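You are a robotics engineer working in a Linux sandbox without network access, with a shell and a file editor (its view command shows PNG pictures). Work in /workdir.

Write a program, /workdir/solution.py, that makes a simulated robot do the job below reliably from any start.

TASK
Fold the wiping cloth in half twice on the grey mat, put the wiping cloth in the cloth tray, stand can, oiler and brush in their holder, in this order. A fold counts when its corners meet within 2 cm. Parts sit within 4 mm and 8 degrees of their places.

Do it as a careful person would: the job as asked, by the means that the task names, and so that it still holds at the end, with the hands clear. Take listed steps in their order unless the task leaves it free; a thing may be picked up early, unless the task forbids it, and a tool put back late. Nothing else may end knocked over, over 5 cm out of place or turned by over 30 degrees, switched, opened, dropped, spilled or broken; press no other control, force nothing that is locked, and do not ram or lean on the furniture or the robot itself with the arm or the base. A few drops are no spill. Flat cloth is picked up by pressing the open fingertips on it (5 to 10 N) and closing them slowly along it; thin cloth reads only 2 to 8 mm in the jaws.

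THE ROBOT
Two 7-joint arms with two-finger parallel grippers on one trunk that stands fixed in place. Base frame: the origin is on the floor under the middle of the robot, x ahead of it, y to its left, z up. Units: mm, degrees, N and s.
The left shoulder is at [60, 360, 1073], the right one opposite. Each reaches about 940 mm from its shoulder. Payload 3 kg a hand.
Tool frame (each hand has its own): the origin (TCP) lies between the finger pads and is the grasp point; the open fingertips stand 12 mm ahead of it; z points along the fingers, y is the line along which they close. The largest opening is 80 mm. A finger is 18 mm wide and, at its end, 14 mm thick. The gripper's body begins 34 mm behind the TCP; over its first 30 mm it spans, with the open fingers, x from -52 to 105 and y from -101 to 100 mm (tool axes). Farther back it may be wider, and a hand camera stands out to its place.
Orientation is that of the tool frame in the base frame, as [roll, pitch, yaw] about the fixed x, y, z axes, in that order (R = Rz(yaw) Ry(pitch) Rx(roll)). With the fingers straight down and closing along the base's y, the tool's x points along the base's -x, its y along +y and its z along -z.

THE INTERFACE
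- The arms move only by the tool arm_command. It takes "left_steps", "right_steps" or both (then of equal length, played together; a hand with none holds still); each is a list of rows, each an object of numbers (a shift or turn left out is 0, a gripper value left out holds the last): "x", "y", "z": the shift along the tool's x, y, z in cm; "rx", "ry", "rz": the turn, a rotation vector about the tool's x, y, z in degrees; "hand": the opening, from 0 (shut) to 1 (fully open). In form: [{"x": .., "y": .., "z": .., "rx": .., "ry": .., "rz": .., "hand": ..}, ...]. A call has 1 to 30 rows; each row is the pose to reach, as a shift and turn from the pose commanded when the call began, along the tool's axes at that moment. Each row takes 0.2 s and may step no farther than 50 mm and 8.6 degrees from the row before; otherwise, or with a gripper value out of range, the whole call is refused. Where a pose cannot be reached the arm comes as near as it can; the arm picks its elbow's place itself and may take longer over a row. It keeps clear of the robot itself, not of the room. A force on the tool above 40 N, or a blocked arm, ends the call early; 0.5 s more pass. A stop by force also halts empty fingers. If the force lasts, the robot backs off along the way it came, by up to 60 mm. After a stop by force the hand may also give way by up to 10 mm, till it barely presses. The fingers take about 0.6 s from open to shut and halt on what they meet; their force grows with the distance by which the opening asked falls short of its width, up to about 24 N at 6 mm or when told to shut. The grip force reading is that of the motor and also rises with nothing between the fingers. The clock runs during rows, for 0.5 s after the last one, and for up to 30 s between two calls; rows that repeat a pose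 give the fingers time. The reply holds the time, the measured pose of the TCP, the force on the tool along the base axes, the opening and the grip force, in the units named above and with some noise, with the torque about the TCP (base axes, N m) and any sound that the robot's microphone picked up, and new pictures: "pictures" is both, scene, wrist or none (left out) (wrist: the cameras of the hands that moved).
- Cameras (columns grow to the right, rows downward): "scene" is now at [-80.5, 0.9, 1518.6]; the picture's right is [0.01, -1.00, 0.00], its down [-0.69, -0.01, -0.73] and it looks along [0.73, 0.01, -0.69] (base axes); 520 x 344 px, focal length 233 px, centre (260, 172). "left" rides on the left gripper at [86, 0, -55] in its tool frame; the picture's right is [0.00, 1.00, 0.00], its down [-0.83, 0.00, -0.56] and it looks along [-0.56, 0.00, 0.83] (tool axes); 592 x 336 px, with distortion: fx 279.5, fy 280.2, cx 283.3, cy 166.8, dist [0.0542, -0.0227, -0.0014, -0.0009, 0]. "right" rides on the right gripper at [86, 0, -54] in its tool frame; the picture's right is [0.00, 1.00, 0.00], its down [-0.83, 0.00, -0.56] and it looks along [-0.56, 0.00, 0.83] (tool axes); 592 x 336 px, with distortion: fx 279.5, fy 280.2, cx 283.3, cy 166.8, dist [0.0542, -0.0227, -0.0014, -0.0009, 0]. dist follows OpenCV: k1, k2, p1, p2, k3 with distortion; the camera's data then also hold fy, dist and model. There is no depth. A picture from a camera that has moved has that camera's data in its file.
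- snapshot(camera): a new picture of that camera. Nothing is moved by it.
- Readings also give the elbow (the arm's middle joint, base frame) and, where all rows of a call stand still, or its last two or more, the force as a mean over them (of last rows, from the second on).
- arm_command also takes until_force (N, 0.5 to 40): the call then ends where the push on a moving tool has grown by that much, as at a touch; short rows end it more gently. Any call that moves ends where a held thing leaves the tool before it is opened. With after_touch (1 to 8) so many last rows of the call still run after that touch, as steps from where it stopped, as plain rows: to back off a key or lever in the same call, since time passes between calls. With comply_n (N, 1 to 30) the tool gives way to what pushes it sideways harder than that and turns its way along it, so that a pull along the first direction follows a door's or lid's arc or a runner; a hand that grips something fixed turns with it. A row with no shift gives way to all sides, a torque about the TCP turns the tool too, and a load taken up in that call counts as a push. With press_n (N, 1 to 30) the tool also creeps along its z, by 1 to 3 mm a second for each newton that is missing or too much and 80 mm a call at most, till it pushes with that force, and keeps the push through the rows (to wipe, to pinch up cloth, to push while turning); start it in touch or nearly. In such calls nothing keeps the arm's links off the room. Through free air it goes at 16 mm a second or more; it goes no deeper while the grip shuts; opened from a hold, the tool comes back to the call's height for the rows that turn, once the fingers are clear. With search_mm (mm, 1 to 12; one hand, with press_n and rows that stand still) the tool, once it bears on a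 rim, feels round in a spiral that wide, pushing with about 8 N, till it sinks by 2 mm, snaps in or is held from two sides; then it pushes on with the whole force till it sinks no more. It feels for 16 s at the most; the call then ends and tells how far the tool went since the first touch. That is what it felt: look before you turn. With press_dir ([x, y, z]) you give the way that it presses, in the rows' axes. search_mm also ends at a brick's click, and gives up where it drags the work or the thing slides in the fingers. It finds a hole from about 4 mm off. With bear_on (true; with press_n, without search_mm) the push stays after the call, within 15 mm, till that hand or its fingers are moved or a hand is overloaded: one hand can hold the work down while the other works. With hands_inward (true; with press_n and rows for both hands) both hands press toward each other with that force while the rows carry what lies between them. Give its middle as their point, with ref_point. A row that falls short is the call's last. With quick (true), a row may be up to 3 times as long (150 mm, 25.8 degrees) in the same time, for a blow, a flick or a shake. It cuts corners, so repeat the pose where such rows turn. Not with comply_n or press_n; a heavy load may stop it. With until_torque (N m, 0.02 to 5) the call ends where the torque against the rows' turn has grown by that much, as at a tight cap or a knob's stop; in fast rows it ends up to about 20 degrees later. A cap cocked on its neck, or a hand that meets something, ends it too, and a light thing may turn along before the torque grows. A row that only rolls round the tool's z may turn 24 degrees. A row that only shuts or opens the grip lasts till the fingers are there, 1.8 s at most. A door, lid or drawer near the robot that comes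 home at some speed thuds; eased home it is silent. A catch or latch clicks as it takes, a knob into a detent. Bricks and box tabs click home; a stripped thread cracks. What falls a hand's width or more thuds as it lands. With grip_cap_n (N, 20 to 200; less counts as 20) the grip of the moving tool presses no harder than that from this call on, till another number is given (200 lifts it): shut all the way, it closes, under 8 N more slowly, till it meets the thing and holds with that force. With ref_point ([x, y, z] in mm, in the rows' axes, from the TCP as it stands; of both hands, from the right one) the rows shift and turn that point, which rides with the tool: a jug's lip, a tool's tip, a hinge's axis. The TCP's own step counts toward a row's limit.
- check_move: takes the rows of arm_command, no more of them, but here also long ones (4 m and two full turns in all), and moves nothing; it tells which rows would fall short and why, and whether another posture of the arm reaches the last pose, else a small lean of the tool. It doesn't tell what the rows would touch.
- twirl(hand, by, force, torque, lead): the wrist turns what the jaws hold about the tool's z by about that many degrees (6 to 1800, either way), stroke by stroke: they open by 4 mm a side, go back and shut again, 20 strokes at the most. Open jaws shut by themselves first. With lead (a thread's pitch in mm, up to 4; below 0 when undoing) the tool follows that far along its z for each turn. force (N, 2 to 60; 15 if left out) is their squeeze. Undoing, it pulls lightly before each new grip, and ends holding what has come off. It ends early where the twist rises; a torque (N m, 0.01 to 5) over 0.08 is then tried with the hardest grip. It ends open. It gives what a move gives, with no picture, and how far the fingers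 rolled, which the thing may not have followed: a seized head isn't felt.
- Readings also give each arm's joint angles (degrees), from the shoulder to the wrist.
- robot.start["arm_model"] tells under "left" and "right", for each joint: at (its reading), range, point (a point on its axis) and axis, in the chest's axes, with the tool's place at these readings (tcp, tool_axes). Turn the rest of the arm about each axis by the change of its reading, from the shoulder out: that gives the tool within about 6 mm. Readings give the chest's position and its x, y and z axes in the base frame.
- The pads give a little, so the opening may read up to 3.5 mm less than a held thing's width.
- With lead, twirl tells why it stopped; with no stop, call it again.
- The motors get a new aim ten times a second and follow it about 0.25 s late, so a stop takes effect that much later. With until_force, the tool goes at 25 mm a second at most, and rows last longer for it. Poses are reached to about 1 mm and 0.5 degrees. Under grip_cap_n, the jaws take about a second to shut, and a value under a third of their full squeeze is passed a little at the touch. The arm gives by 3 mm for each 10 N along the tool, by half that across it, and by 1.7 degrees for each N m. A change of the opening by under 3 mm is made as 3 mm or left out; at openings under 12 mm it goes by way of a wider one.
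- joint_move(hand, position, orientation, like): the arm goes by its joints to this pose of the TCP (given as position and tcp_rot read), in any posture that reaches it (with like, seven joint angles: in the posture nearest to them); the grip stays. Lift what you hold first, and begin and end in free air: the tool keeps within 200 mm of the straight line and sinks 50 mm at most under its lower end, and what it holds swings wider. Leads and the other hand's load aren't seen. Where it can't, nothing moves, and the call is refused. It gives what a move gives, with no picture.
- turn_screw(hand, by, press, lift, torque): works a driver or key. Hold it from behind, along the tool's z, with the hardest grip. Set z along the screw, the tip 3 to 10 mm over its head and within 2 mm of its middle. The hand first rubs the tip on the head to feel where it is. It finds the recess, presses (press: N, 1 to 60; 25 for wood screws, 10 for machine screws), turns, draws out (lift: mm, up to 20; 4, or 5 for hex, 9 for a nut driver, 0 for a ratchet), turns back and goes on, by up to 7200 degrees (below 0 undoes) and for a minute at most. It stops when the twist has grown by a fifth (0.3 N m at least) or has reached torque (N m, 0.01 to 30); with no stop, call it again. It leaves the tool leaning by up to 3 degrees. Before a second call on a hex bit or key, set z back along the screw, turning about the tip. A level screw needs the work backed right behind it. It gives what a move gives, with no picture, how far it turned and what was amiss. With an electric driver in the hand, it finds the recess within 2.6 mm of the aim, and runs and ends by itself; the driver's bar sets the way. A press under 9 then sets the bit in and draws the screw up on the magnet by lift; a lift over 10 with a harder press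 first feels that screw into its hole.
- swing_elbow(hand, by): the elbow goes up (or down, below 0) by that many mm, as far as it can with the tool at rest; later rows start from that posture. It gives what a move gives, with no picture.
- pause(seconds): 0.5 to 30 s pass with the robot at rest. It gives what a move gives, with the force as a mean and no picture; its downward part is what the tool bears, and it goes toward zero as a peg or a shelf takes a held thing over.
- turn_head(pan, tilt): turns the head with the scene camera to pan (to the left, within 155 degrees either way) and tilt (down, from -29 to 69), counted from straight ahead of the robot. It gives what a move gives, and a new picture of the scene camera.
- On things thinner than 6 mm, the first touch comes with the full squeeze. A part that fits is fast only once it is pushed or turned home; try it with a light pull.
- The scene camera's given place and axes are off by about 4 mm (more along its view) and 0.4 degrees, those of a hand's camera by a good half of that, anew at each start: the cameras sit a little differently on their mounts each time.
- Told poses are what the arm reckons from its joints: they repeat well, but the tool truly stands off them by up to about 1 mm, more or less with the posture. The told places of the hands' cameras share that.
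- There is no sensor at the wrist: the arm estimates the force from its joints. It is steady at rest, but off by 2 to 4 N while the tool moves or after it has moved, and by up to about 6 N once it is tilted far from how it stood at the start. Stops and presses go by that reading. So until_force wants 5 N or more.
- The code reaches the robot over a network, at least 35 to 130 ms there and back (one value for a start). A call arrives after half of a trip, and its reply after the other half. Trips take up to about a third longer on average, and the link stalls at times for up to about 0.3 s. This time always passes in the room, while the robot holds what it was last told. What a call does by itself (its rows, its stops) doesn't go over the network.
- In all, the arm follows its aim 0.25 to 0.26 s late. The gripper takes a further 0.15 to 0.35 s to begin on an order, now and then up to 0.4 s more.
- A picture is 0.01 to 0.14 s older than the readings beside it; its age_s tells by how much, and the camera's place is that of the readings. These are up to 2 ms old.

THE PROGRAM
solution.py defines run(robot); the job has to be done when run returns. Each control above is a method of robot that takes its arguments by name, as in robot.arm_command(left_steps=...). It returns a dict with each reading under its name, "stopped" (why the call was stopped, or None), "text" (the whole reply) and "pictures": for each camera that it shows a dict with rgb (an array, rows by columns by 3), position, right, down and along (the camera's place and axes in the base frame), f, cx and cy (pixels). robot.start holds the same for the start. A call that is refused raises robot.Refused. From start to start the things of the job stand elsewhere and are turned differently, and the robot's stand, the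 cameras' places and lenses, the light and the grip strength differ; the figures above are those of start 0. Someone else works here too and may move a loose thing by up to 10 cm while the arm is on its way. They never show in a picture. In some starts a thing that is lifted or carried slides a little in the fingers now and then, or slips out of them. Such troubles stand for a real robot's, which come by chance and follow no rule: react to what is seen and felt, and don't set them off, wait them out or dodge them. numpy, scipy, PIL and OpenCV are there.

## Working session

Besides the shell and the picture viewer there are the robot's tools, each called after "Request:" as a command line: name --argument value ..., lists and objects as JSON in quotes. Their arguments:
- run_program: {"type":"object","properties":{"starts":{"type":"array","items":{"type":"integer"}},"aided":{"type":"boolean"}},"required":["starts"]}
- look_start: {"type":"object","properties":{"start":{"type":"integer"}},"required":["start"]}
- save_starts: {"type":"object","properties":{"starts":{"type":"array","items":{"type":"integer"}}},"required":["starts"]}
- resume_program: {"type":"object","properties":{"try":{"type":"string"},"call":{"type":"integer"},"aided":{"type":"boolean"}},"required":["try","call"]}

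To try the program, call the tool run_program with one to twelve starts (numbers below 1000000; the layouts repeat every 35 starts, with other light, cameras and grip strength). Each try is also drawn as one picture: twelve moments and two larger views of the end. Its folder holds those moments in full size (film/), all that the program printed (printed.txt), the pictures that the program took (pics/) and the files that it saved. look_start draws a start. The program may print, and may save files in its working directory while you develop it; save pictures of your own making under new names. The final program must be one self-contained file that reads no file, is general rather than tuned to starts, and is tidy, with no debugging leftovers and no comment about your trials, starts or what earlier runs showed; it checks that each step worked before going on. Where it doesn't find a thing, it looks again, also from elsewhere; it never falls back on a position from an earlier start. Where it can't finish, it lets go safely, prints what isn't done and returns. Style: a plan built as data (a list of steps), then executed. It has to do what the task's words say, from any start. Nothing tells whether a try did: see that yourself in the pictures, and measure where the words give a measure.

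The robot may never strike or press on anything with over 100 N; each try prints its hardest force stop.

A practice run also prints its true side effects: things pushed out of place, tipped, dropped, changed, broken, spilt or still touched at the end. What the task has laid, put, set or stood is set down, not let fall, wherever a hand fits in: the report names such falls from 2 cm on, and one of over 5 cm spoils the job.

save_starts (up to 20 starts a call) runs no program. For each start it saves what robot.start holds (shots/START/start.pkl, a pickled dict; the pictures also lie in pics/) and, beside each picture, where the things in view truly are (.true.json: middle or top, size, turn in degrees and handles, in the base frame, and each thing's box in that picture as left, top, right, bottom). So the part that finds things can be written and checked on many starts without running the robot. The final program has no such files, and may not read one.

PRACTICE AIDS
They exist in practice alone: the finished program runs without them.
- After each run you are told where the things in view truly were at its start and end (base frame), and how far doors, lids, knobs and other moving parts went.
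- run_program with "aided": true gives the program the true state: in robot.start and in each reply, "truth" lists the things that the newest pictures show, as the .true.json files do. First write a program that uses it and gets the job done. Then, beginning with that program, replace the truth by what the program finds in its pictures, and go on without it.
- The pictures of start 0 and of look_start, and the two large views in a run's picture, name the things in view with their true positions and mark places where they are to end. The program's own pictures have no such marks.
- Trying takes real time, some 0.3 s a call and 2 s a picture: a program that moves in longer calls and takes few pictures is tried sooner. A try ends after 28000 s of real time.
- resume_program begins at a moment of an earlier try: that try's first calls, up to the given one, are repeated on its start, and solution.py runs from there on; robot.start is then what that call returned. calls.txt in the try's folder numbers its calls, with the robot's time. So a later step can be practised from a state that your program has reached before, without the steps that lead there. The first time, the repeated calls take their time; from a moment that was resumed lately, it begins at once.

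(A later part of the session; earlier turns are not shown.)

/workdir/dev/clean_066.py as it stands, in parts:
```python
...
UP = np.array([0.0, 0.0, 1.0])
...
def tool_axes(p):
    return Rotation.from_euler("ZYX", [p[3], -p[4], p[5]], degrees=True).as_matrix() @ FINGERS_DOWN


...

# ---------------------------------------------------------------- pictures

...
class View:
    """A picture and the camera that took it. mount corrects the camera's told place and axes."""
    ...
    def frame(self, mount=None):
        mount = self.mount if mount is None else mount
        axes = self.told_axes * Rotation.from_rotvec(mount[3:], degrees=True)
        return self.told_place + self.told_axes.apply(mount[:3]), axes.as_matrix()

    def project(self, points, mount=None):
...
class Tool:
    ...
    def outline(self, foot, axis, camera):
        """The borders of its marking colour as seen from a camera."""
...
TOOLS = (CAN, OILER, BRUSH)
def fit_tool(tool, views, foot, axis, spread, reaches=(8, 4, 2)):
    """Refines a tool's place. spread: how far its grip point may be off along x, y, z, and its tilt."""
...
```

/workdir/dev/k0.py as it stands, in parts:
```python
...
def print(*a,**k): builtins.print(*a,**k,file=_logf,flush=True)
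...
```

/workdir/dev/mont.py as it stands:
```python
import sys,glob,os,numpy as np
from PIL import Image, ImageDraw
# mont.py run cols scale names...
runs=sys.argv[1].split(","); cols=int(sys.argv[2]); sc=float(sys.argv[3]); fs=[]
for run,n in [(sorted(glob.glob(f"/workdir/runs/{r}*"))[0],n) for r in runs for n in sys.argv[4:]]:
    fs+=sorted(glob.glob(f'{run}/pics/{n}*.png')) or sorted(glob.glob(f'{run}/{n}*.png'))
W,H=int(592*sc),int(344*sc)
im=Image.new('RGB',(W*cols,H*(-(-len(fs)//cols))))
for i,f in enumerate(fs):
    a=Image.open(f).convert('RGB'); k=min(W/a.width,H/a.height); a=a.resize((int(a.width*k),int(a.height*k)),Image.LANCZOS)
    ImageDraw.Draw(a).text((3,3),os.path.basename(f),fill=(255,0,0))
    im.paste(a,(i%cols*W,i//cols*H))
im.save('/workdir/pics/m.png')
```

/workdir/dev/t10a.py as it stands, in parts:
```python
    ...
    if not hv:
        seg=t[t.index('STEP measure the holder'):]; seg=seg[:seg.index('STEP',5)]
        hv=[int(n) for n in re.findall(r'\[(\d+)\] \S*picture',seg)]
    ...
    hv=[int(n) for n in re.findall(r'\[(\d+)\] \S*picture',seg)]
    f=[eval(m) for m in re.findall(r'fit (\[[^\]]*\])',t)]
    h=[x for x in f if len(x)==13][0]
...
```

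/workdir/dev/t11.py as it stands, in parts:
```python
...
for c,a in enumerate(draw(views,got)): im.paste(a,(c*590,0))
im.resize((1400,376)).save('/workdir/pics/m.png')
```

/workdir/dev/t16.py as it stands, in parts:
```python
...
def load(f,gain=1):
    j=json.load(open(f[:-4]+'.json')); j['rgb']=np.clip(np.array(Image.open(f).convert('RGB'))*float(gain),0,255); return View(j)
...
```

View /workdir/pics/m133.png

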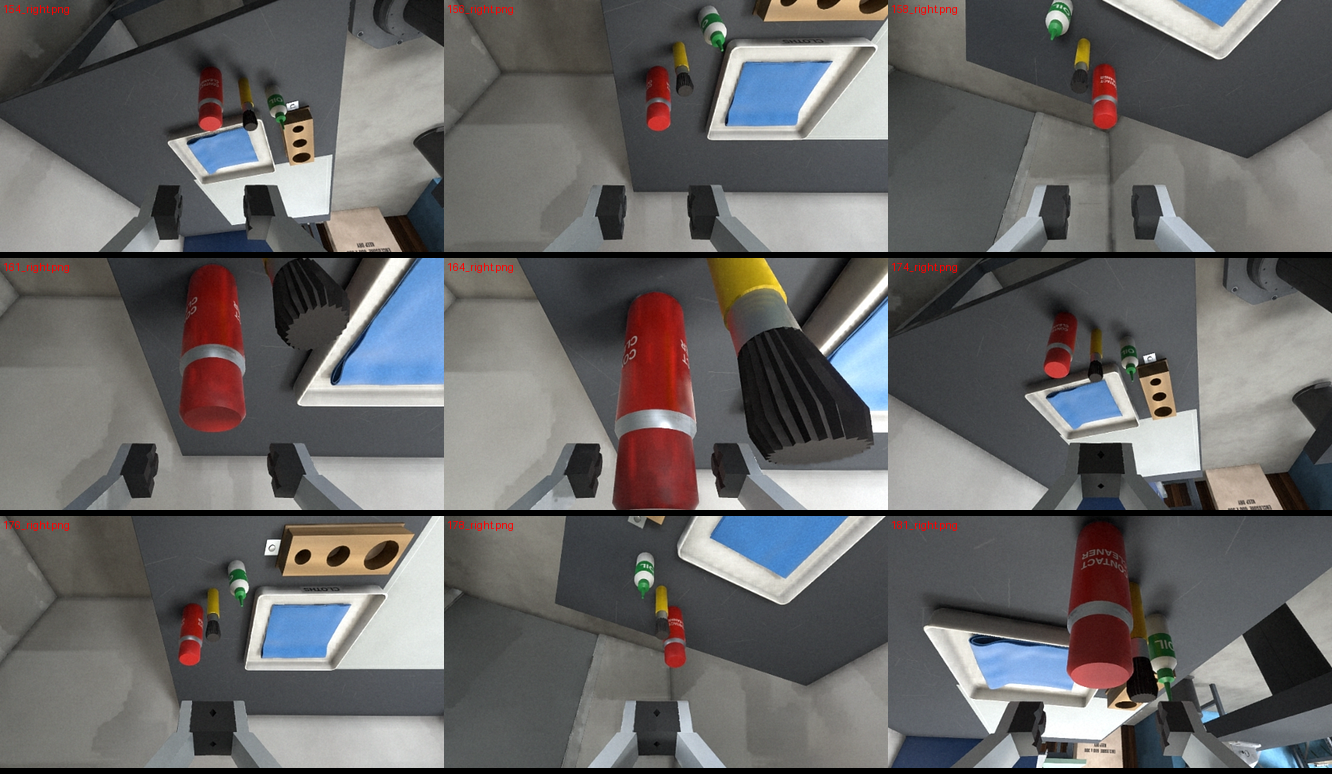

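View /workdir/pics/m124.png

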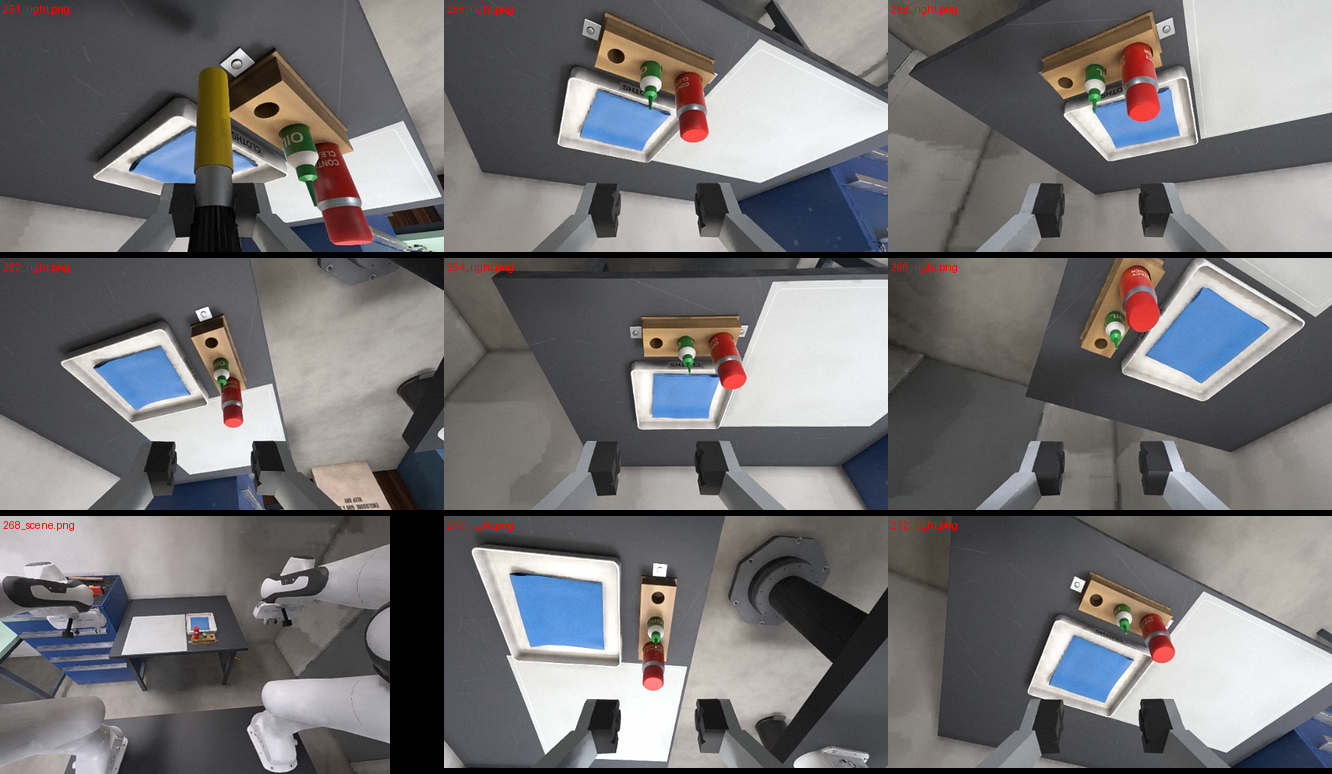

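```bash
cd /workdir; grep -v "share\|taken\|LIKE" runs/067_start125/log.txt | awk '/STEP stand the can/{f=1} f' | grep -n "HOLD\|SLIP\|after_slip\|carry_to_hole\|FIND\|ROUTE\|UP \|close_on\|heard" | cut -c1-250 | head -80
```

```text
10:FIND can at [ 659.  -352.   739.5] tilt 0 err [ 0.1 -1.4  0.5] 0.0
11:FIND oiler at [ 675. -275.  740.] tilt 0 err [-0.1 -1.8  0. ] 0.0
12:FIND brush at [ 819. -292.  740.] tilt 0 err [ 1.  -1.3  0. ] 0.0
22:[134] pick_up>close_on>jaws t=322.6  | r [ 659.2 -353.5  850.4   30.3   20.2   -0.1] F[1.0, -1.6, 0.6] e=248 o=34.6 g=23.6 
23:ROUTE [ 659.9 -353.   750.    30.3] [ 648.5 -332.8  750.    30.3] [ 620.  -282.2  750.    30.3] [ 603.  -251.9  750.    30.2] [ 603.  -251.9  786.    30. ] [642.4 -84.4 786.   30. ]
24:[135] stand_in_holder>carry_to_hole t=328.6  | r [ 602.  -252.5  896.4   30.3   20.2   -0.1] F[0.6, -1.1, -1.2] e=289 o=34.6 g=23.3 
25:[136] carry_to_hole>check>check>picture t=None right 
26:SLIP can held [ 602. -252.  896.]
28:[138] after_slip>set_down>jaws t=333.8  | r [ 602.7 -252.2  860.9   30.3   20.2   -0.1] F[1.6, -2.2, 1.1] e=273 o=52.5 g=0.1 
29:[139] after_slip>after_slip>jaws t=335.2  | r [ 602.8 -252.4  860.9   30.3   20.2   -0. ] F[1.0, -2.1, 0.8] e=273 o=55.4 g=0.0 
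30:[140] after_slip>lift t=336.8  | r [ 602.  -252.6  920.6   30.3   20.2   -0. ] F[-0.3, -1.3, -0.1] e=298 o=55.4 g=0.1 
39:FIND can at [ 603.  -254.   739.5] tilt 0 err [ 0.3 -1.2  0.5] 0.0
40:FIND oiler at [ 675. -275.  740.] tilt 0 err [ 0.1 -1.6  0. ] 0.0
41:FIND brush at [ 819. -292.  740.] tilt 0 err [ 0.8 -1.   0. ] 0.0
51:[155] pick_up>close_on>jaws t=367.9  | r [ 604.4 -254.1  850.6   30.    20.2   -0. ] F[-0.7, -1.6, 2.4] e=267 o=34.6 g=23.9 
52:ROUTE [ 604.4 -254.5  750.    30. ] [ 604.1 -254.   750.    30. ] [ 603.4 -252.7  750.    30. ] [ 603.  -251.9  750.    30. ] [ 603.  -251.9  786.    30. ] [642.4 -84.4 786.   30. ]
53:[156] stand_in_holder>carry_to_hole t=371.5  | r [ 603.1 -251.9  896.3   30.    20.1   -0. ] F[0.4, -1.0, -1.6] e=288 o=34.6 g=23.5 
54:[157] carry_to_hole>check>check>picture t=None right 
55:SLIP can held [ 603. -252.  896.]
57:[159] after_slip>set_down>jaws t=376.7  | r [ 603.6 -251.1  860.6   30.    20.2   -0. ] F[0.0, -1.7, 0.8] e=272 o=52.5 g=0.0 
58:[160] after_slip>after_slip>jaws t=378.1  | r [ 603.6 -251.1  860.6   30.    20.2   -0. ] F[0.1, -1.7, 0.9] e=272 o=55.4 g=0.1 
59:[161] after_slip>lift t=379.7  | r [ 602.6 -251.6  920.2   30.    20.1   -0. ] F[0.8, -1.7, -1.1] e=297 o=55.4 g=0.0 
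68:FIND can at [ 602.  -253.   739.5] tilt 0 err [ 0.1 -0.9  0.5] 0.0
69:FIND oiler at [ 675. -275.  740.] tilt 0 err [ 0.2 -1.5  0. ] 0.0
70:FIND brush at [ 819. -292.  740.] tilt 0 err [ 1.2 -1.1  0. ] 0.0
80:[176] pick_up>close_on>jaws t=416.7  | r [ 603.  -253.3  850.4   30.    19.9   -0.1] F[-0.6, -2.4, 0.5] e=268 o=34.6 g=23.9 
81:ROUTE [ 603.  -253.4  750.    30. ] [ 603.  -253.1  750.    30. ] [ 603.  -252.4  750.    30. ] [ 603.  -251.9  750.    30. ] [ 603.  -251.9  786.    30. ] [642.4 -84.4 786.   30. ]
82:[177] stand_in_holder>carry_to_hole t=420.4  | r [ 602.9 -252.1  896.3   30.    19.9   -0.1] F[0.7, -1.0, -2.0] e=289 o=34.6 g=24.0 
83:[178] carry_to_hole>check>check>picture t=None right 
84:HOLD can change [-0. -0. -1.] err [ 0.7 -0.4  1.4] true tilt 0 est 0.2
85:[179] stand_in_holder>carry_to_hole t=424.3  | r [642.2 -84.1 895.7  30.   19.9  -0.1] F[-0.6, -1.9, -0.8] e=254 o=34.6 g=23.8 
86:[180] carry_to_hole>insert t=425.5  | r [642.1 -84.3 892.2  30.   19.9  -0.1] F[-0.5, -2.1, -0.5] e=252 o=34.6 g=23.5 
88:HOLD can change [-0.3  0.   0.5] err [ 1.2 -0.4  0.8] true tilt 0 est 0.2
89:[182] carry_to_hole>insert t=426.7  | r [642.6 -84.3 889.9  30.   19.9  -0.1] F[-0.5, -2.8, -0.9] e=251 o=34.6 g=23.8 
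90:[183] carry_to_hole>insert t=428.2  | r [643.  -84.7 879.5  30.   19.9  -0.1] F[0.6, -2.1, 0.5] e=246 o=34.6 g=24.1 
91:[184] carry_to_hole>insert t=431.0  | r [642.2 -84.5 856.7  30.   20.   -0.1] F[-0.3, -1.2, 1.1] e=236 o=34.6 g=24.2 stopped in row 11 (right hand): the force on the tool changed by as much as was asked; the commanded pose now lies on the row's li
92:[185] carry_to_hole>release>jaws t=432.9  | r [642.2 -84.4 856.7  30.   20.   -0.1] F[-0.4, -1.0, 0.8] e=236 o=49.8 g=0.0 
107:FIND oiler at [ 675. -275.  740.] tilt 0 err [-0.  -1.8  0. ] 0.0
108:FIND brush at [ 819. -292.  740.] tilt 0 err [ 0.9 -1.2  0. ] 0.0
118:[204] pick_up>close_on>jaws t=472.6  | r [ 676.3 -276.7  824.1   30.    20.2   -0.1] F[0.3, -1.5, 3.2] e=225 o=15.2 g=15.1 
119:ROUTE [ 675.9 -276.3  750.    30. ] [ 669.3 -274.6  750.    30. ] [ 652.5 -270.4  750.    30. ] [ 642.5 -267.9  750.    45. ] [ 642.5 -267.9  786.    60. ] [ 642.4 -144.4  786.    60. ]
120:[205] stand_in_holder>carry_to_hole t=474.8  | r [ 655.5 -271.1  835.1   30.    20.4   -0.3] F[0.7, -2.2, 3.0] e=240 o=4.3 g=23.9 stopped in row 4 (right hand): the held thing left the tool; the commanded pose is now the measured one
121:SLIP oiler held [ 656. -271.  835.]
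123:[207] after_slip>set_down>jaws t=477.5  | r [ 655.7 -271.5  834.9   30.    20.3   -0.3] F[0.8, -1.3, 0.2] e=240 o=22.4 g=0.1 
124:[208] after_slip>after_slip>jaws t=478.8  | r [ 655.6 -271.5  834.9   30.    20.3   -0.3] F[0.8, -1.3, 0.3] e=240 o=36.3 g=0.1 
125:[209] after_slip>lift t=480.4  | r [ 655.  -271.4  894.3   30.    20.3   -0.3] F[0.6, -0.8, 0.1] e=270 o=36.3 g=0.0 
134:FIND oiler at [ 663. -267.  740.] tilt 0 err [ 0.7 -1.8  0. ] 0.0
135:FIND brush at [ 819. -292.  740.] tilt 0 err [ 1.2 -1.3  0. ] 0.0
145:[224] pick_up>close_on>jaws t=513.5  | r [ 664.3 -268.2  824.2   30.3   20.2    0.1] F[0.5, -1.4, 2.6] e=229 o=15.2 g=23.5 
146:ROUTE [ 664.5 -268.1  750.    30.3] [ 660.1 -268.1  750.    30.3] [ 649.1 -268.   750.    30.3] [ 642.5 -267.9  750.    45.2] [ 642.5 -267.9  786.    60. ] [ 642.4 -144.4  786.    60. ]
147:[225] stand_in_holder>carry_to_hole t=517.4  | r [ 642.4 -268.6  870.2   59.7   20.1   -0.1] F[0.6, -1.5, -1.2] e=247 o=15.2 g=23.4 
148:[226] carry_to_hole>check>check>picture t=None right 
149:HOLD oiler change [-0.3  0.  -0.5] err [ 0.6 -1.4  0.6] true tilt 0 est 0.2
150:[227] stand_in_holder>carry_to_hole t=520.5  | r [ 641.7 -144.8  869.5   60.2   20.1    0. ] F[0.3, -0.8, -0.9] e=238 o=15.2 g=23.9 
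151:[228] carry_to_hole>insert t=521.7  | r [ 642.  -144.8  866.7   60.1   20.1    0. ] F[0.3, -0.9, -1.5] e=236 o=15.2 g=23.5 
153:HOLD oiler change [-0.   0.   2.1] err [ 1.5 -0.9  0.2] true tilt 1 est 0.6
154:[230] carry_to_hole>insert t=523.0  | r [ 642.1 -144.3  865.6   60.2   19.6   -0.1] F[0.2, -1.4, -1.2] e=236 o=15.2 g=23.6 
155:[231] carry_to_hole>insert t=524.6  | r [ 642.  -144.4  855.3   60.2   19.6   -0.1] F[-0.1, -1.2, -1.1] e=231 o=15.2 g=23.5 
156:[232] carry_to_hole>insert t=527.3  | r [ 642.6 -144.1  831.9   59.8   19.6    0.3] F[-1.1, -1.5, -0.3] e=218 o=15.2 g=24.1 stopped in row 11 (right hand): the force on the tool changed by as much as was asked; the commanded pose now lies on the 
157:[233] carry_to_hole>release>jaws t=529.2  | r [ 642.5 -144.3  831.8   59.7   19.6    0.3] F[-1.0, -1.4, -0.6] e=218 o=30.0 g=0.0 
172:FIND brush at [ 819. -292.  740.] tilt 0 err [ 1.  -1.5  0. ] 0.0
182:[252] pick_up>close_on>jaws t=564.6  | r [ 821.1 -292.3  828.6   30.2   20.     0. ] F[-0.6, -2.3, 0.0] e=142 o=17.5 g=24.0 
183:ROUTE [ 821.  -292.5  750.    30.2] [ 785.3 -286.7  750.    30.2] [ 696.  -272.3  750.    30.2] [ 642.5 -263.6  750.    37.6] [ 642.5 -263.6  786.    45. ] [ 642.4 -194.   786.    45. ]
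184:[253] stand_in_holder>carry_to_hole t=571.5  | r [ 642.  -264.   874.6   45.    20.    -0. ] F[-0.2, -1.7, -0.9] e=260 o=17.8 g=24.2 
185:[254] carry_to_hole>check>check>picture t=None right 
186:SLIP brush held [ 642. -264.  875.]
188:[256] after_slip>set_down>jaws t=576.8  | r [ 642.8 -264.5  838.9   45.    20.    -0. ] F[-0.4, -1.7, 0.2] e=242 o=36.0 g=0.0 
189:[257] after_slip>after_slip>jaws t=577.8  | r [ 642.8 -264.4  838.9   45.    20.    -0. ] F[-0.4, -1.7, 0.1] e=242 o=36.0 g=0.0 
190:[258] after_slip>lift t=579.3  | r [ 642.2 -263.7  898.7   45.    20.    -0.1] F[0.6, -1.5, -0.4] e=271 o=36.0 g=0.1 
199:FIND brush at [ 578. -291.  691.] tilt 90 err [56.2 17.5 60.4] 91.0
200:UP brush [ 634. -274.  751.] -161 -0.0
207:[271] right_tool>close_on>jaws t=608.7  | r [ 549.5 -302.3  753.6   18.5   -0.    -0. ] F[0.7, -0.5, -0.6] e=237 o=17.8 g=23.4 
221:FIND brush at [ 713. -312.  691.] tilt 89 err [-33.7  46.5  61.2] 92.0
222:UP brush [ 679. -265.  752.] -54 -0.0
229:[289] right_tool>close_on>jaws t=651.8  | r [ 731.3 -336.8  756.8  -53.7  -39.9    0.1] F[-0.2, 0.4, -2.5] e=53 o=17.5 g=24.2 
243:FIND brush at [ 714. -342.  740.] tilt 0 err [ 0.2 -1.4  0. ] 0.0
253:[309] pick_up>close_on>jaws t=697.6  | r [ 715.1 -343.1  829.5   30.    19.9   -0. ] F[-0.4, -1.9, -0.4] e=209 o=17.5 g=24.2 
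254:ROUTE [ 715.  -342.8  750.    30. ] [ 700.5 -327.   750.    30. ] [ 664.2 -287.4  750.    30. ] [ 642.5 -263.6  750.    37.5] [ 642.5 -263.6  786.    45. ] [ 642.4 -194.   786.    45. ]
255:[310] stand_in_holder>carry_to_hole t=702.4  | r [ 642.4 -264.3  875.4   45.1   20.1    0. ] F[-0.8, -1.5, -1.1] e=258 o=17.5 g=23.9 
256:[311] carry_to_hole>check>check>picture t=None right 
```

```bash
cd /workdir; grep -h "^SLIP" runs/0[4-6]*/log.txt | awk '{print $2,$3}' | sort | uniq -c; for f in $(grep -l "^SLIP" runs/0[4-6]*/log.txt); do echo "$f: $(grep -h '^SLIP\|^UP \|^ERROR' $f | cut -c1-48 | tr '\n' '|')"; done | cut -c1-330; ls -d runs/0[4-6]*/log.txt | xargs grep -l "STEP stand the can" | wc -l
```

```text
      3 brush held
      2 brush out
      6 can held
      3 can out
      4 oiler held
      2 oiler out
runs/054_start17/log.txt: SLIP can out [ 642. -258.  896.]|
runs/054_start21/log.txt: SLIP can held [ 642. -257.  896.]|
runs/054_start35/log.txt: SLIP brush out [ 645. -190.  855.]|
runs/055_start75/log.txt: SLIP can held [ 644. -254.  897.]|SLIP oiler held [ 643. -249.  870.]|UP oiler [ 641. -250.  754.] -105 -0.0|
runs/055_start78/log.txt: SLIP oiler out [ 768. -334.  834.]|SLIP brush held [ 642. -248.  875.]|UP brush [ 649. -253.  752.] -105 -0.0|
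runs/055_start79/log.txt: SLIP can out [ 642. -256.  897.]|ERROR stand the can in the holder Failed('the ca|
runs/055_start83/log.txt: SLIP can out [ 670. -256.  896.]|
runs/055_start86/log.txt: SLIP oiler held [ 642. -250.  869.]|
runs/056_start75/log.txt: SLIP can held [ 642. -271.  896.]|
runs/056_start78/log.txt: SLIP brush held [ 642. -264.  884.]|
runs/056_start79/log.txt: SLIP oiler out [ 642. -224.  868.]|UP oiler [ 643. -266.  755.] -84 -0.0|SLIP oiler held [ 642. -266.  869.]|
runs/067_start124/log.txt: SLIP can held [ 641. -272.  895.]|SLIP brush out [ 642. -191.  875.]|ERROR stand the brush in the holder Failed('cann|
runs/067_start125/log.txt: SLIP can held [ 602. -252.  896.]|SLIP can held [ 603. -252.  896.]|SLIP oiler held [ 656. -271.  835.]|SLIP brush held [ 642. -264.  875.]|UP brush [ 634. -274.  751.] -161 -0.0|UP brush [ 679. -265.  752.] -54 -0.0|
114
```

```bash
cd /workdir; python - <<'E'
import pickle,re,glob
for d in ['067_start125','055_start78','056_start78','055_start75','055_start86','056_start79','054_start21','056_start75','067_start124']:
    L=dict(pickle.load(open(f'runs/{d}/log.pkl','rb'))); t=open(f'runs/{d}/log.txt').read()
    for m in re.finditer(r'^SLIP (\w+) held.*',t,re.M):
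        before=t[:m.start()]; n=int(re.findall(r'^\[(\d+)\]',before,re.M)[-1])
        print(d,m.group(0),n)
        name={'can':'cleaner can','oiler':'oiler','brush':'dusting brush'}[m.group(1)]
        for k in sorted(L):
            if n-1<=k<=n+9:
                for th in L[k].get('truth') or []:
                    if th['name']==name and 'centre' in th: print('    ',k,th['centre'],th.get('tilt'),[ (a,b) for a,b in th.items() if a in('axis','up')])
        print('   ',*[l[:230] for l in t[m.end():].split('\n')[1:4]],sep='\n      ')
E
python dev/mont.py 067_start125 3 0.75 28 29 30 ; ls runs/067_start125/pics | grep png | tail -45 | tr '\n' ' '
```

```text
067_start125 SLIP can held [ 602. -252.  896.] 136
     136 [602.0, -253.0, 839.0] 2 []
     144 [603.0, -254.0, 802.0] 0 []
   
      [137] set_down>lift t=332.2  | r [ 602.7 -252.2  860.9   30.3   20.2   -0.1] F[1.4, -2.4, 1.0] e=273 o=34.6 g=23.5 stopped in row 14 (right hand): the force on the tool changed by as much as was asked; the commanded pose now lies 
      [138] after_slip>set_down>jaws t=333.8  | r [ 602.7 -252.2  860.9   30.3   20.2   -0.1] F[1.6, -2.2, 1.1] e=273 o=52.5 g=0.1 
      [139] after_slip>after_slip>jaws t=335.2  | r [ 602.8 -252.4  860.9   30.3   20.2   -0. ] F[1.0, -2.1, 0.8] e=273 o=55.4 g=0.0 
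067_start125 SLIP can held [ 603. -252.  896.] 157
     157 [601.0, -252.0, 839.0] 1 []
     165 [602.0, -253.0, 802.0] 0 []
   
      [158] set_down>lift t=375.2  | r [ 603.6 -251.1  860.6   30.    20.1   -0. ] F[0.0, -1.8, 1.0] e=272 o=34.6 g=23.6 stopped in row 14 (right hand): the force on the tool changed by as much as was asked; the commanded pose now lies 
      [159] after_slip>set_down>jaws t=376.7  | r [ 603.6 -251.1  860.6   30.    20.2   -0. ] F[0.0, -1.7, 0.8] e=272 o=52.5 g=0.0 
      [160] after_slip>after_slip>jaws t=378.1  | r [ 603.6 -251.1  860.6   30.    20.2   -0. ] F[0.1, -1.7, 0.9] e=272 o=55.4 g=0.1 
067_start125 SLIP oiler held [ 656. -271.  835.] 205
     213 [663.0, -267.0, 792.0] 0 []
   
      [206] set_down>lift t=475.9  | r [ 655.6 -271.4  834.9   30.    20.3   -0.3] F[0.9, -1.4, 1.0] e=240 o=4.3 g=24.3 stopped in row 3 (right hand): the force on the tool changed by as much as was asked; the commanded pose now lies on
      [207] after_slip>set_down>jaws t=477.5  | r [ 655.7 -271.5  834.9   30.    20.3   -0.3] F[0.8, -1.3, 0.2] e=240 o=22.4 g=0.1 
      [208] after_slip>after_slip>jaws t=478.8  | r [ 655.6 -271.5  834.9   30.    20.3   -0.3] F[0.8, -1.3, 0.3] e=240 o=36.3 g=0.1 
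067_start125 SLIP brush held [ 642. -264.  875.] 254
     254 [640.0, -269.0, 835.0] 10 []
     262 [578.0, -291.0, 750.0] 90 []
   
      [255] set_down>lift t=575.2  | r [ 642.8 -264.4  838.9   45.    20.    -0. ] F[-0.5, -1.7, 0.7] e=242 o=17.8 g=23.8 stopped in row 14 (right hand): the force on the tool changed by as much as was asked; the commanded pose now lies
      [256] after_slip>set_down>jaws t=576.8  | r [ 642.8 -264.5  838.9   45.    20.    -0. ] F[-0.4, -1.7, 0.2] e=242 o=36.0 g=0.0 
      [257] after_slip>after_slip>jaws t=577.8  | r [ 642.8 -264.4  838.9   45.    20.    -0. ] F[-0.4, -1.7, 0.1] e=242 o=36.0 g=0.0 
055_start78 SLIP brush held [ 642. -248.  875.] 200
     200 [644.0, -248.0, 834.0] 5 []
     208 [634.0, -309.0, 751.0] 89 []
   
      [201] set_down>lift t=484.2  | r [ 642.1 -247.9  842.3   45.1   20.4    0.2] F[-0.9, 0.5, 4.2] e=243 o=19.4 g=25.2 stopped in row 13 (right hand): the force on the tool changed by as much as was asked; the commanded pose now lies 
      [202] after_slip>set_down>jaws t=486.0  | r [ 642.2 -247.9  842.2   45.    20.4    0.2] F[-0.9, 0.5, 4.3] e=243 o=37.4 g=0.1 
      [203] after_slip>after_slip>jaws t=487.0  | r [ 642.2 -247.9  842.2   45.1   20.4    0.2] F[-0.8, 0.5, 4.3] e=243 o=37.4 g=0.0 
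056_start78 SLIP brush held [ 642. -264.  884.] 186
     185 [637.0, -202.0, 835.0] 4 []
     194 [639.0, -272.0, 799.0] 0 []
   
      [187] set_down>lift t=440.0  | r [ 641.4 -263.7  838.    44.8   21.2    0.3] F[0.5, 1.4, 3.8] e=241 o=16.6 g=24.7 stopped in row 18 (right hand): the force on the tool changed by as much as was asked; the commanded pose now lies o
      [188] after_slip>set_down>jaws t=441.8  | r [ 641.4 -263.7  838.    44.7   21.2    0.3] F[0.7, 1.3, 3.3] e=241 o=34.6 g=0.1 
      [189] after_slip>after_slip>jaws t=443.2  | r [ 641.4 -263.7  838.    44.7   21.2    0.3] F[0.7, 1.4, 3.3] e=241 o=37.4 g=0.1 
055_start75 SLIP can held [ 644. -254.  897.] 126
     126 [641.0, -259.0, 839.0] 3 []
     134 [641.0, -262.0, 802.0] 0 []
   
      [127] set_down>lift t=326.8  | r [ 643.6 -255.4  861.1   29.8   19.8   -0.2] F[-0.1, 0.9, 0.7] e=258 o=34.3 g=41.6 stopped in row 14 (right hand): the force on the tool changed by as much as was asked; the commanded pose now lies 
      [128] after_slip>set_down>jaws t=328.6  | r [ 643.6 -255.3  861.1   29.8   19.8   -0.2] F[0.0, 1.1, 0.9] e=258 o=52.4 g=0.1 
      [129] after_slip>after_slip>jaws t=330.1  | r [ 643.8 -254.3  860.9   29.8   19.8   -0.2] F[0.1, 0.7, 1.5] e=258 o=55.3 g=0.0 
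055_start75 SLIP oiler held [ 643. -249.  870.] 174
     182 [627.0, -301.0, 754.0] 90 []
   
      [175] set_down>lift t=437.5  | r [ 644.2 -248.9  840.    59.9   20.2   -0.1] F[-0.3, 1.1, 1.3] e=235 o=4.1 g=42.6 stopped in row 12 (right hand): the force on the tool changed by as much as was asked; the commanded pose now lies o
      [176] after_slip>set_down>jaws t=439.3  | r [ 642.8 -248.4  839.9   59.9   20.2   -0.1] F[-0.2, 0.8, 0.7] e=236 o=22.1 g=0.1 
      [177] after_slip>after_slip>jaws t=440.5  | r [ 642.8 -248.4  840.    59.9   20.2   -0.1] F[-0.2, 0.8, 0.8] e=236 o=36.1 g=0.0 
055_start86 SLIP oiler held [ 642. -250.  869.] 154
     154 [643.0, -253.0, 829.0] 5 []
     162 [645.0, -255.0, 792.0] 0 []
   
      [155] set_down>lift t=384.9  | r [ 641.8 -249.6  833.4   59.7   20.3    0.3] F[-2.2, -0.6, 2.4] e=232 o=14.6 g=27.7 stopped in row 15 (right hand): the force on the tool changed by as much as was asked; the commanded pose now lies
      [156] after_slip>set_down>jaws t=386.7  | r [ 641.9 -249.6  833.4   59.6   20.3    0.3] F[-1.7, -0.3, 2.3] e=232 o=32.8 g=0.0 
      [157] after_slip>after_slip>jaws t=388.2  | r [ 641.9 -249.6  833.4   59.6   20.3    0.3] F[-1.8, -0.4, 2.4] e=232 o=35.8 g=0.1 
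056_start79 SLIP oiler held [ 642. -266.  869.] 199
     199 [642.0, -267.0, 829.0] 1 []
     207 [642.0, -267.0, 792.0] 0 []
   
      [200] set_down>lift t=486.6  | r [ 642.3 -266.2  832.8   60.1   20.    -0.2] F[0.1, 0.8, 0.4] e=230 o=14.6 g=32.9 stopped in row 14 (right hand): the force on the tool changed by as much as was asked; the commanded pose now lies o
      [201] after_slip>set_down>jaws t=488.4  | r [ 642.3 -266.3  832.8   60.1   20.    -0.2] F[0.4, 0.7, 0.6] e=230 o=32.6 g=0.1 
      [202] after_slip>after_slip>jaws t=489.9  | r [ 642.3 -266.3  832.8   60.1   20.    -0.2] F[0.3, 0.8, 0.3] e=230 o=35.6 g=0.1 
054_start21 SLIP can held [ 642. -257.  896.] 55
     55 [639.0, -261.0, 839.0] 4 []
     63 [638.0, -265.0, 802.0] 0 []
   
      [56] set_down>lift t=136.3  | r [ 642.  -256.8  861.1   30.    20.6   -0.1] F[-0.8, 2.2, 0.2] e=260 o=34.8 g=30.7 stopped in row 14 (right hand): the force on the tool changed by as much as was asked; the commanded pose now lies o
      [57] after_slip>set_down>jaws t=138.1  | r [ 642.  -256.8  861.1   30.    20.6   -0.1] F[-0.9, 2.4, 0.6] e=260 o=52.7 g=0.1 
      [58] after_slip>after_slip>jaws t=139.1  | r [ 641.5 -256.7  861.    30.    20.6   -0.1] F[-0.7, 1.1, -0.4] e=260 o=55.6 g=0.1 
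056_start75 SLIP can held [ 642. -271.  896.] 126
     126 [640.0, -275.0, 832.0] 2 []
     134 [641.0, -277.0, 802.0] 0 []
   
      [127] set_down>lift t=316.9  | r [ 643.1 -271.4  867.4   30.3   20.1   -0. ] F[0.0, 0.7, 1.2] e=262 o=34.2 g=40.0 stopped in row 12 (right hand): the force on the tool changed by as much as was asked; the commanded pose now lies o
      [128] after_slip>set_down>jaws t=318.9  | r [ 643.2 -271.3  867.4   30.3   20.1   -0. ] F[-0.2, 0.7, 1.4] e=262 o=52.1 g=0.1 
      [129] after_slip>after_slip>jaws t=320.3  | r [ 643.2 -271.3  867.5   29.8   20.1    0. ] F[0.6, 0.1, 1.1] e=262 o=55.2 g=0.0 
067_start124 SLIP can held [ 641. -272.  895.] 136
     136 [641.0, -274.0, 838.0] 2 []
     144 [642.0, -276.0, 802.0] 0 []
   
      [137] set_down>lift t=324.4  | r [ 642.  -271.2  860.1   29.9   19.5   -0.2] F[0.0, -1.4, -1.1] e=260 o=34.3 g=44.2 stopped in row 14 (right hand): the force on the tool changed by as much as was asked; the commanded pose now lies
      [138] after_slip>set_down>jaws t=326.1  | r [ 642.1 -271.2  860.1   29.9   19.5   -0.1] F[0.1, -1.4, -1.2] e=260 o=52.3 g=0.0 
      [139] after_slip>after_slip>jaws t=327.1  | r [ 642.1 -271.2  860.1   29.9   19.5   -0.1] F[0.0, -1.4, -1.2] e=260 o=55.2 g=0.1 
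203_right.png 206_right.png 209_right.png 213_right.png 216_right.png 224_right.png 226_right.png 229_right.png 231_right.png 233_right.png 236_right.png 239_right.png 250_right.png 253_right.png 255_right.png 257_right.png 260_right.png 265_right.png 268_right.png 275_right.png 277_right.png 280_right.png 283_right.png 285_right.png 287_right.png 290_right.png 294_right.png 303_right.png 305_right.png 307_right.png 322_right.png 324_right.png 326_right.png 341_right.png 344_right.png 346_right.png 348_right.png 351_right.png 355_right.png 358_right.png 366_right.png 368_right.png 370_right.png 372_right.png 374_right.png 
```

```bash
cd /workdir; cat > dev/t20.py <<'E'
import runpy,pickle,re,time,numpy as np
G=runpy.run_path('/workdir/dev/clean_066.py'); globals().update(G)
np.set_printoptions(precision=1,suppress=True)
NAMES={'can':'cleaner can','oiler':'oiler','brush':'dusting brush'}
for d,n,tn in [('067_start125',254,'brush'),('067_start125',136,'can'),('055_start78',200,'brush'),('056_start78',185,'brush'),('055_start75',126,'can'),('055_start86',154,'oiler'),('054_start21',55,'can'),('056_start79',199,'oiler'),('067_start124',213,'brush')]:
    L=dict(pickle.load(open(f'runs/{d}/log.pkl','rb'))); t=open(f'runs/{d}/log.txt').read()
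    tool={x.name:x for x in TOOLS}[tn]
    hand=np.array(re.findall(r'\| r \[([^\]]*)\]',t[:t.index(f'\n[{n}] ')])[-1].split(),float)
    view=View(L[n]['pictures']['right'],np.zeros(6))
    T=[th for th in L[n]['truth'] if th['name']==NAMES[tn]][0]
    foot=hand[:3]-tool.grip*UP; axis=UP
    print(d,tn,'true',T['centre'],T['tilt'],'hand',hand)
    for slide,tip in [(0,0),(10,0),(10,10),(10,-10)]:
        a=Rotation.from_rotvec(tip*tool_axes(hand)[:,1],degrees=True).apply(UP)
        t0=time.time(); f,ax,sh=fit_tool(tool,[view],hand[:3]-(tool.grip+slide)*a,a,(1,1,10,3),(8,4,1.5))
        print('    ',slide,tip,'share %.2f'%sh,'centre',f+ax*tool.length/2,'tilt %.1f'%np.degrees(np.arccos(ax[2])),'side %.1f'%np.degrees(ax@tool_axes(hand)[:,1]),'%.2fs'%(time.time()-t0))
E
python dev/t20.py
```

```text
067_start125 brush true [640.0, -269.0, 835.0] 10 hand [ 642.  -264.   874.6   45.    20.    -0. ]
     0 0 share 0.69 centre [ 644.5 -267.2  844.3] tilt 5.7 side 5.7 0.18s
     10 0 share 0.53 centre [ 645.6 -267.4  833. ] tilt 6.0 side 6.0 0.15s
     10 10 share 0.40 centre [ 641.3 -272.1  834.5] tilt 11.4 side 7.3 0.16s
     10 -10 share 0.57 centre [ 648.  -264.3  831.8] tilt 7.6 side 5.8 0.16s
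067_start125 can true [602.0, -253.0, 839.0] 2 hand [ 602.  -252.5  896.4   30.3   20.2   -0.1]
     0 0 share 0.92 centre [ 603.5 -255.9  841.9] tilt 2.0 side 1.9 0.19s
     10 0 share 0.91 centre [ 603.5 -255.8  841.9] tilt 2.0 side 1.9 0.17s
     10 10 share 0.95 centre [ 602.9 -256.3  842.6] tilt 1.9 side 1.8 0.16s
     10 -10 share 0.81 centre [ 604.3 -255.2  841.4] tilt 2.0 side 1.9 0.22s
055_start78 brush true [644.0, -248.0, 834.0] 5 hand [ 642.3 -247.7  874.7   45.    20.4    0.2]
     0 0 share 0.85 centre [ 644.5 -249.   839.8] tilt 3.1 side 3.1 0.11s
     10 0 share 0.94 centre [ 645.1 -248.5  836.8] tilt 4.1 side 3.1 0.10s
     10 10 share 0.47 centre [ 640.6 -253.5  837.8] tilt 8.6 side 4.5 0.13s
     10 -10 share 0.88 centre [ 645.8 -247.7  836.1] tilt 4.0 side 3.2 0.13s
056_start78 brush true [637.0, -202.0, 835.0] 4 hand [ 643.1 -193.5  873.8   45.4   21.5   -0.3]
     0 0 share 0.40 centre [ 643.5 -195.7  840.7] tilt 4.0 side 3.2 0.16s
     10 0 share 0.57 centre [ 643.7 -196.3  831.6] tilt 4.7 side 3.8 0.17s
     10 10 share 0.64 centre [ 641.  -199.7  833. ] tilt 8.9 side 3.9 0.14s
     10 -10 share 0.44 centre [ 648.2 -190.6  830.7] tilt 8.4 side 2.2 0.15s
055_start75 can true [641.0, -259.0, 839.0] 3 hand [ 643.5 -254.1  896.8   29.9   19.8   -0.2]
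     0 0 share 0.54 centre [ 641.1 -257.7  841.1] tilt 4.6 side 2.4 0.23s
     10 0 share 0.65 centre [ 641.5 -257.5  838.5] tilt 4.1 side 2.4 0.20s
     10 10 share 0.71 centre [ 640.3 -258.2  839.2] tilt 4.3 side 2.5 0.18s
     10 -10 share 0.37 centre [ 646.5 -252.9  837.3] tilt 2.9 side 0.7 0.23s
055_start86 oiler true [643.0, -253.0, 829.0] 5 hand [ 641.5 -250.5  869.4   59.6   20.4    0.3]
     0 0 share 0.35 centre [ 643.5 -252.1  840.6] tilt 3.9 side 4.2 0.18s
     10 0 share 0.94 centre [ 644.2 -252.8  828.3] tilt 5.4 side 5.5 0.11s
     10 10 share 0.92 centre [ 643.7 -253.7  828.9] tilt 5.6 side 5.7 0.14s
     10 -10 share 0.54 centre [ 646.8 -246.3  827.1] tilt 9.3 side 3.3 0.22s
054_start21 can true [639.0, -261.0, 839.0] 4 hand [ 641.8 -256.6  896.4   30.    20.6   -0.1]
     0 0 share 0.95 centre [ 640.5 -260.3  841.1] tilt 4.0 side 2.9 0.21s
     10 0 share 0.94 centre [ 640.6 -260.2  841.1] tilt 4.0 side 2.9 0.16s
     10 10 share 0.89 centre [ 640.  -260.6  841.7] tilt 3.8 side 2.8 0.15s
     10 -10 share 0.47 centre [ 646.2 -255.2  840.6] tilt 4.4 side 1.5 0.20s
056_start79 oiler true [642.0, -267.0, 829.0] 1 hand [ 642.4 -266.3  869.4   60.1   20.    -0.2]
     0 0 share 0.94 centre [ 642.9 -268.3  828.8] tilt 2.4 side 1.1 0.18s
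     10 0 share 0.94 centre [ 642.9 -268.2  828.7] tilt 2.4 side 1.1 0.13s
     10 10 share 0.66 centre [ 641.4 -270.6  829.4] tilt 5.6 side 0.7 0.14s
     10 -10 share 0.29 centre [ 645.6 -261.5  827.2] tilt 8.0 side 0.1 0.17s
067_start124 brush true [642.0, -261.0, 844.0] 0 hand [ 641.7 -260.9  875.3   44.5   19.9    0.2]
     0 0 share 0.92 centre [ 640.9 -260.5  844. ] tilt 0.3 side 0.1 0.12s
     10 0 share 0.92 centre [ 641.  -260.5  844. ] tilt 0.3 side 0.1 0.13s
     10 10 share 0.26 centre [ 636.6 -264.4  824.2] tilt 8.8 side -1.2 0.16s
     10 -10 share 0.88 centre [ 641.7 -259.9  843.4] tilt 0.7 side -0.0 0.08s
```

```bash
cd /workdir; cat > dev/t21.py <<'E'
import runpy,pickle,re,time,numpy as np,itertools,cv2
G=runpy.run_path('/workdir/dev/clean_066.py'); globals().update(G)
np.set_printoptions(precision=1,suppress=True)
NAMES={'can':'cleaner can','oiler':'oiler','brush':'dusting brush'}
ims=[]
for d,n,tn in [('067_start125',254,'brush'),('067_start125',136,'can'),('055_start78',200,'brush'),('056_start78',185,'brush'),('055_start75',126,'can'),('055_start86',154,'oiler'),('054_start21',55,'can'),('056_start79',199,'oiler'),('067_start124',213,'brush')]:
    L=dict(pickle.load(open(f'runs/{d}/log.pkl','rb'))); t=open(f'runs/{d}/log.txt').read()
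    tool={x.name:x for x in TOOLS}[tn]
    hand=np.array(re.findall(r'\| r \[([^\]]*)\]',t[:t.index(f'\n[{n}] ')])[-1].split(),float)
    mount=np.array(eval(re.findall(r'fit (\[[^\]]*\])',t[t.index('STEP measure the holder'):])[0])[-6:]) if 'STEP measure the holder' in t else np.zeros(6)
    view=View(L[n]['pictures']['right'],mount)
    T=[th for th in L[n]['truth'] if th['name']==NAMES[tn]][0]
    print(d,tn,'true',T['centre'],T['tilt'],'hand',hand,mount)
    t0=time.time(); fits=[]
    for slide,tip,side in itertools.product((0,10),(-8,0,8),(0,)):
        a=Rotation.from_rotvec(tip*tool_axes(hand)[:,1],degrees=True).apply(UP)
        fits.append(fit_tool(tool,[view],hand[:3]-(tool.grip+slide)*a,a,(4,4,10,10),(14,8,4,1.5)))
    for f,ax,sh in sorted(fits,key=lambda f:-f[2])[:3]:
        print('    share %.2f'%sh,'centre',f+ax*tool.length/2,'tilt %.1f'%np.degrees(np.arccos(ax[2])),'side %.1f'%np.degrees(ax@tool_axes(hand)[:,1]),'%.2fs'%(time.time()-t0))
    f,ax,sh=max(fits,key=lambda f:f[2])
    im=cv2.resize(L[n]['pictures']['right']['rgb'][:,170:400],None,fx=1.8,fy=1.8)
    for p in view.project(tool.outline(f,ax,view.frame()[0])[0]): cv2.circle(im,(int((p[0]-170+.5)*1.8),int((p[1]+.5)*1.8)),1,(0,255,255),-1)
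    ims.append(im)
cv2.imwrite('pics/m.png',np.vstack([np.hstack(ims[:4]),np.hstack(ims[4:8])])[...,::-1])
E
python dev/t21.py
```

```text
067_start125 brush true [640.0, -269.0, 835.0] 10 hand [ 642.  -264.   874.6   45.    20.    -0. ] [ 1.7 -1.6  3.1  0.1  0.1  0. ]
    share 0.85 centre [ 643.3 -267.6  834. ] tilt 8.9 side 4.6 1.30s
    share 0.79 centre [ 643.9 -266.9  833.3] tilt 8.6 side 4.6 1.30s
    share 0.68 centre [ 643.1 -266.8  844.6] tilt 4.6 side 4.5 1.30s
067_start125 can true [602.0, -253.0, 839.0] 2 hand [ 602.  -252.5  896.4   30.3   20.2   -0.1] [ 1.7 -1.6  3.1  0.1  0.1  0. ]
    share 0.95 centre [ 603.3 -254.   839.3] tilt 1.7 side 1.6 1.22s
    share 0.95 centre [ 603.3 -254.   839.4] tilt 1.7 side 1.6 1.22s
    share 0.94 centre [ 603.2 -254.   839.4] tilt 1.7 side 1.6 1.22s
055_start78 brush true [644.0, -248.0, 834.0] 5 hand [ 642.3 -247.7  874.7   45.    20.4    0.2] [-0.2 -2.1  2.   0.1 -0.   0. ]
    share 0.99 centre [ 644.4 -249.8  835. ] tilt 4.5 side 2.8 0.52s
    share 0.99 centre [ 644.6 -249.6  834.8] tilt 4.4 side 2.8 0.52s
    share 0.99 centre [ 644.4 -249.8  834.9] tilt 4.5 side 2.8 0.52s
056_start78 brush true [637.0, -202.0, 835.0] 4 hand [ 643.1 -193.5  873.8   45.4   21.5   -0.3] [-0.2 -2.   1.9  0.1 -0.   0. ]
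    share 0.68 centre [ 641.2 -199.5  831.9] tilt 3.9 side 3.6 0.76s
    share 0.65 centre [ 640.6 -200.   841.7] tilt 8.0 side 3.0 0.76s
    share 0.63 centre [ 641.1 -199.1  847.8] tilt 6.6 side 3.0 0.76s
055_start75 can true [641.0, -259.0, 839.0] 3 hand [ 643.5 -254.1  896.8   29.9   19.8   -0.2] [ 0.3  1.2  4.3 -0.1  0.1  0. ]
    share 0.96 centre [ 642.2 -256.6  840.4] tilt 2.8 side 2.5 1.38s
    share 0.95 centre [ 642.1 -256.6  840.3] tilt 2.8 side 2.5 1.38s
    share 0.95 centre [ 642.2 -256.6  840.3] tilt 2.8 side 2.5 1.38s
055_start86 oiler true [643.0, -253.0, 829.0] 5 hand [ 641.5 -250.5  869.4   59.6   20.4    0.3] [ 1.4  0.6 -0.7 -0.1  0.1  0. ]
    share 0.95 centre [ 642.9 -252.1  829.3] tilt 5.5 side 5.6 1.35s
    share 0.95 centre [ 643.  -252.   829.2] tilt 5.5 side 5.6 1.35s
    share 0.95 centre [ 642.9 -252.1  829.3] tilt 5.5 side 5.6 1.36s
054_start21 can true [639.0, -261.0, 839.0] 4 hand [ 641.8 -256.6  896.4   30.    20.6   -0.1] [ 0.5 -1.9  1.   0.   0.1  0. ]
    share 0.89 centre [ 639.1 -260.3  839.8] tilt 3.6 side 2.8 1.86s
    share 0.89 centre [ 639.2 -260.3  839.7] tilt 3.6 side 2.8 1.86s
    share 0.89 centre [ 639.3 -260.3  839.6] tilt 3.7 side 2.8 1.86s
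056_start79 oiler true [642.0, -267.0, 829.0] 1 hand [ 642.4 -266.3  869.4   60.1   20.    -0.2] [ 1.7  0.4  3.6 -0.   0.   0. ]
    share 0.92 centre [ 642.2 -266.1  828.5] tilt 0.9 side 0.7 1.71s
    share 0.92 centre [ 642.3 -266.   828.3] tilt 1.0 side 0.6 1.71s
    share 0.92 centre [ 642.3 -266.   828.3] tilt 0.9 side 0.7 1.71s
067_start124 brush true [642.0, -261.0, 844.0] 0 hand [ 641.7 -260.9  875.3   44.5   19.9    0.2] [-0.1  1.4  0.7 -0.   0.   0. ]
    share 0.97 centre [ 640.8 -260.5  845.7] tilt 0.7 side 0.3 0.84s
    share 0.97 centre [ 640.9 -260.4  845.6] tilt 0.6 side 0.3 0.84s
    share 0.97 centre [ 641.  -260.3  845.6] tilt 0.5 side 0.3 0.84s
```

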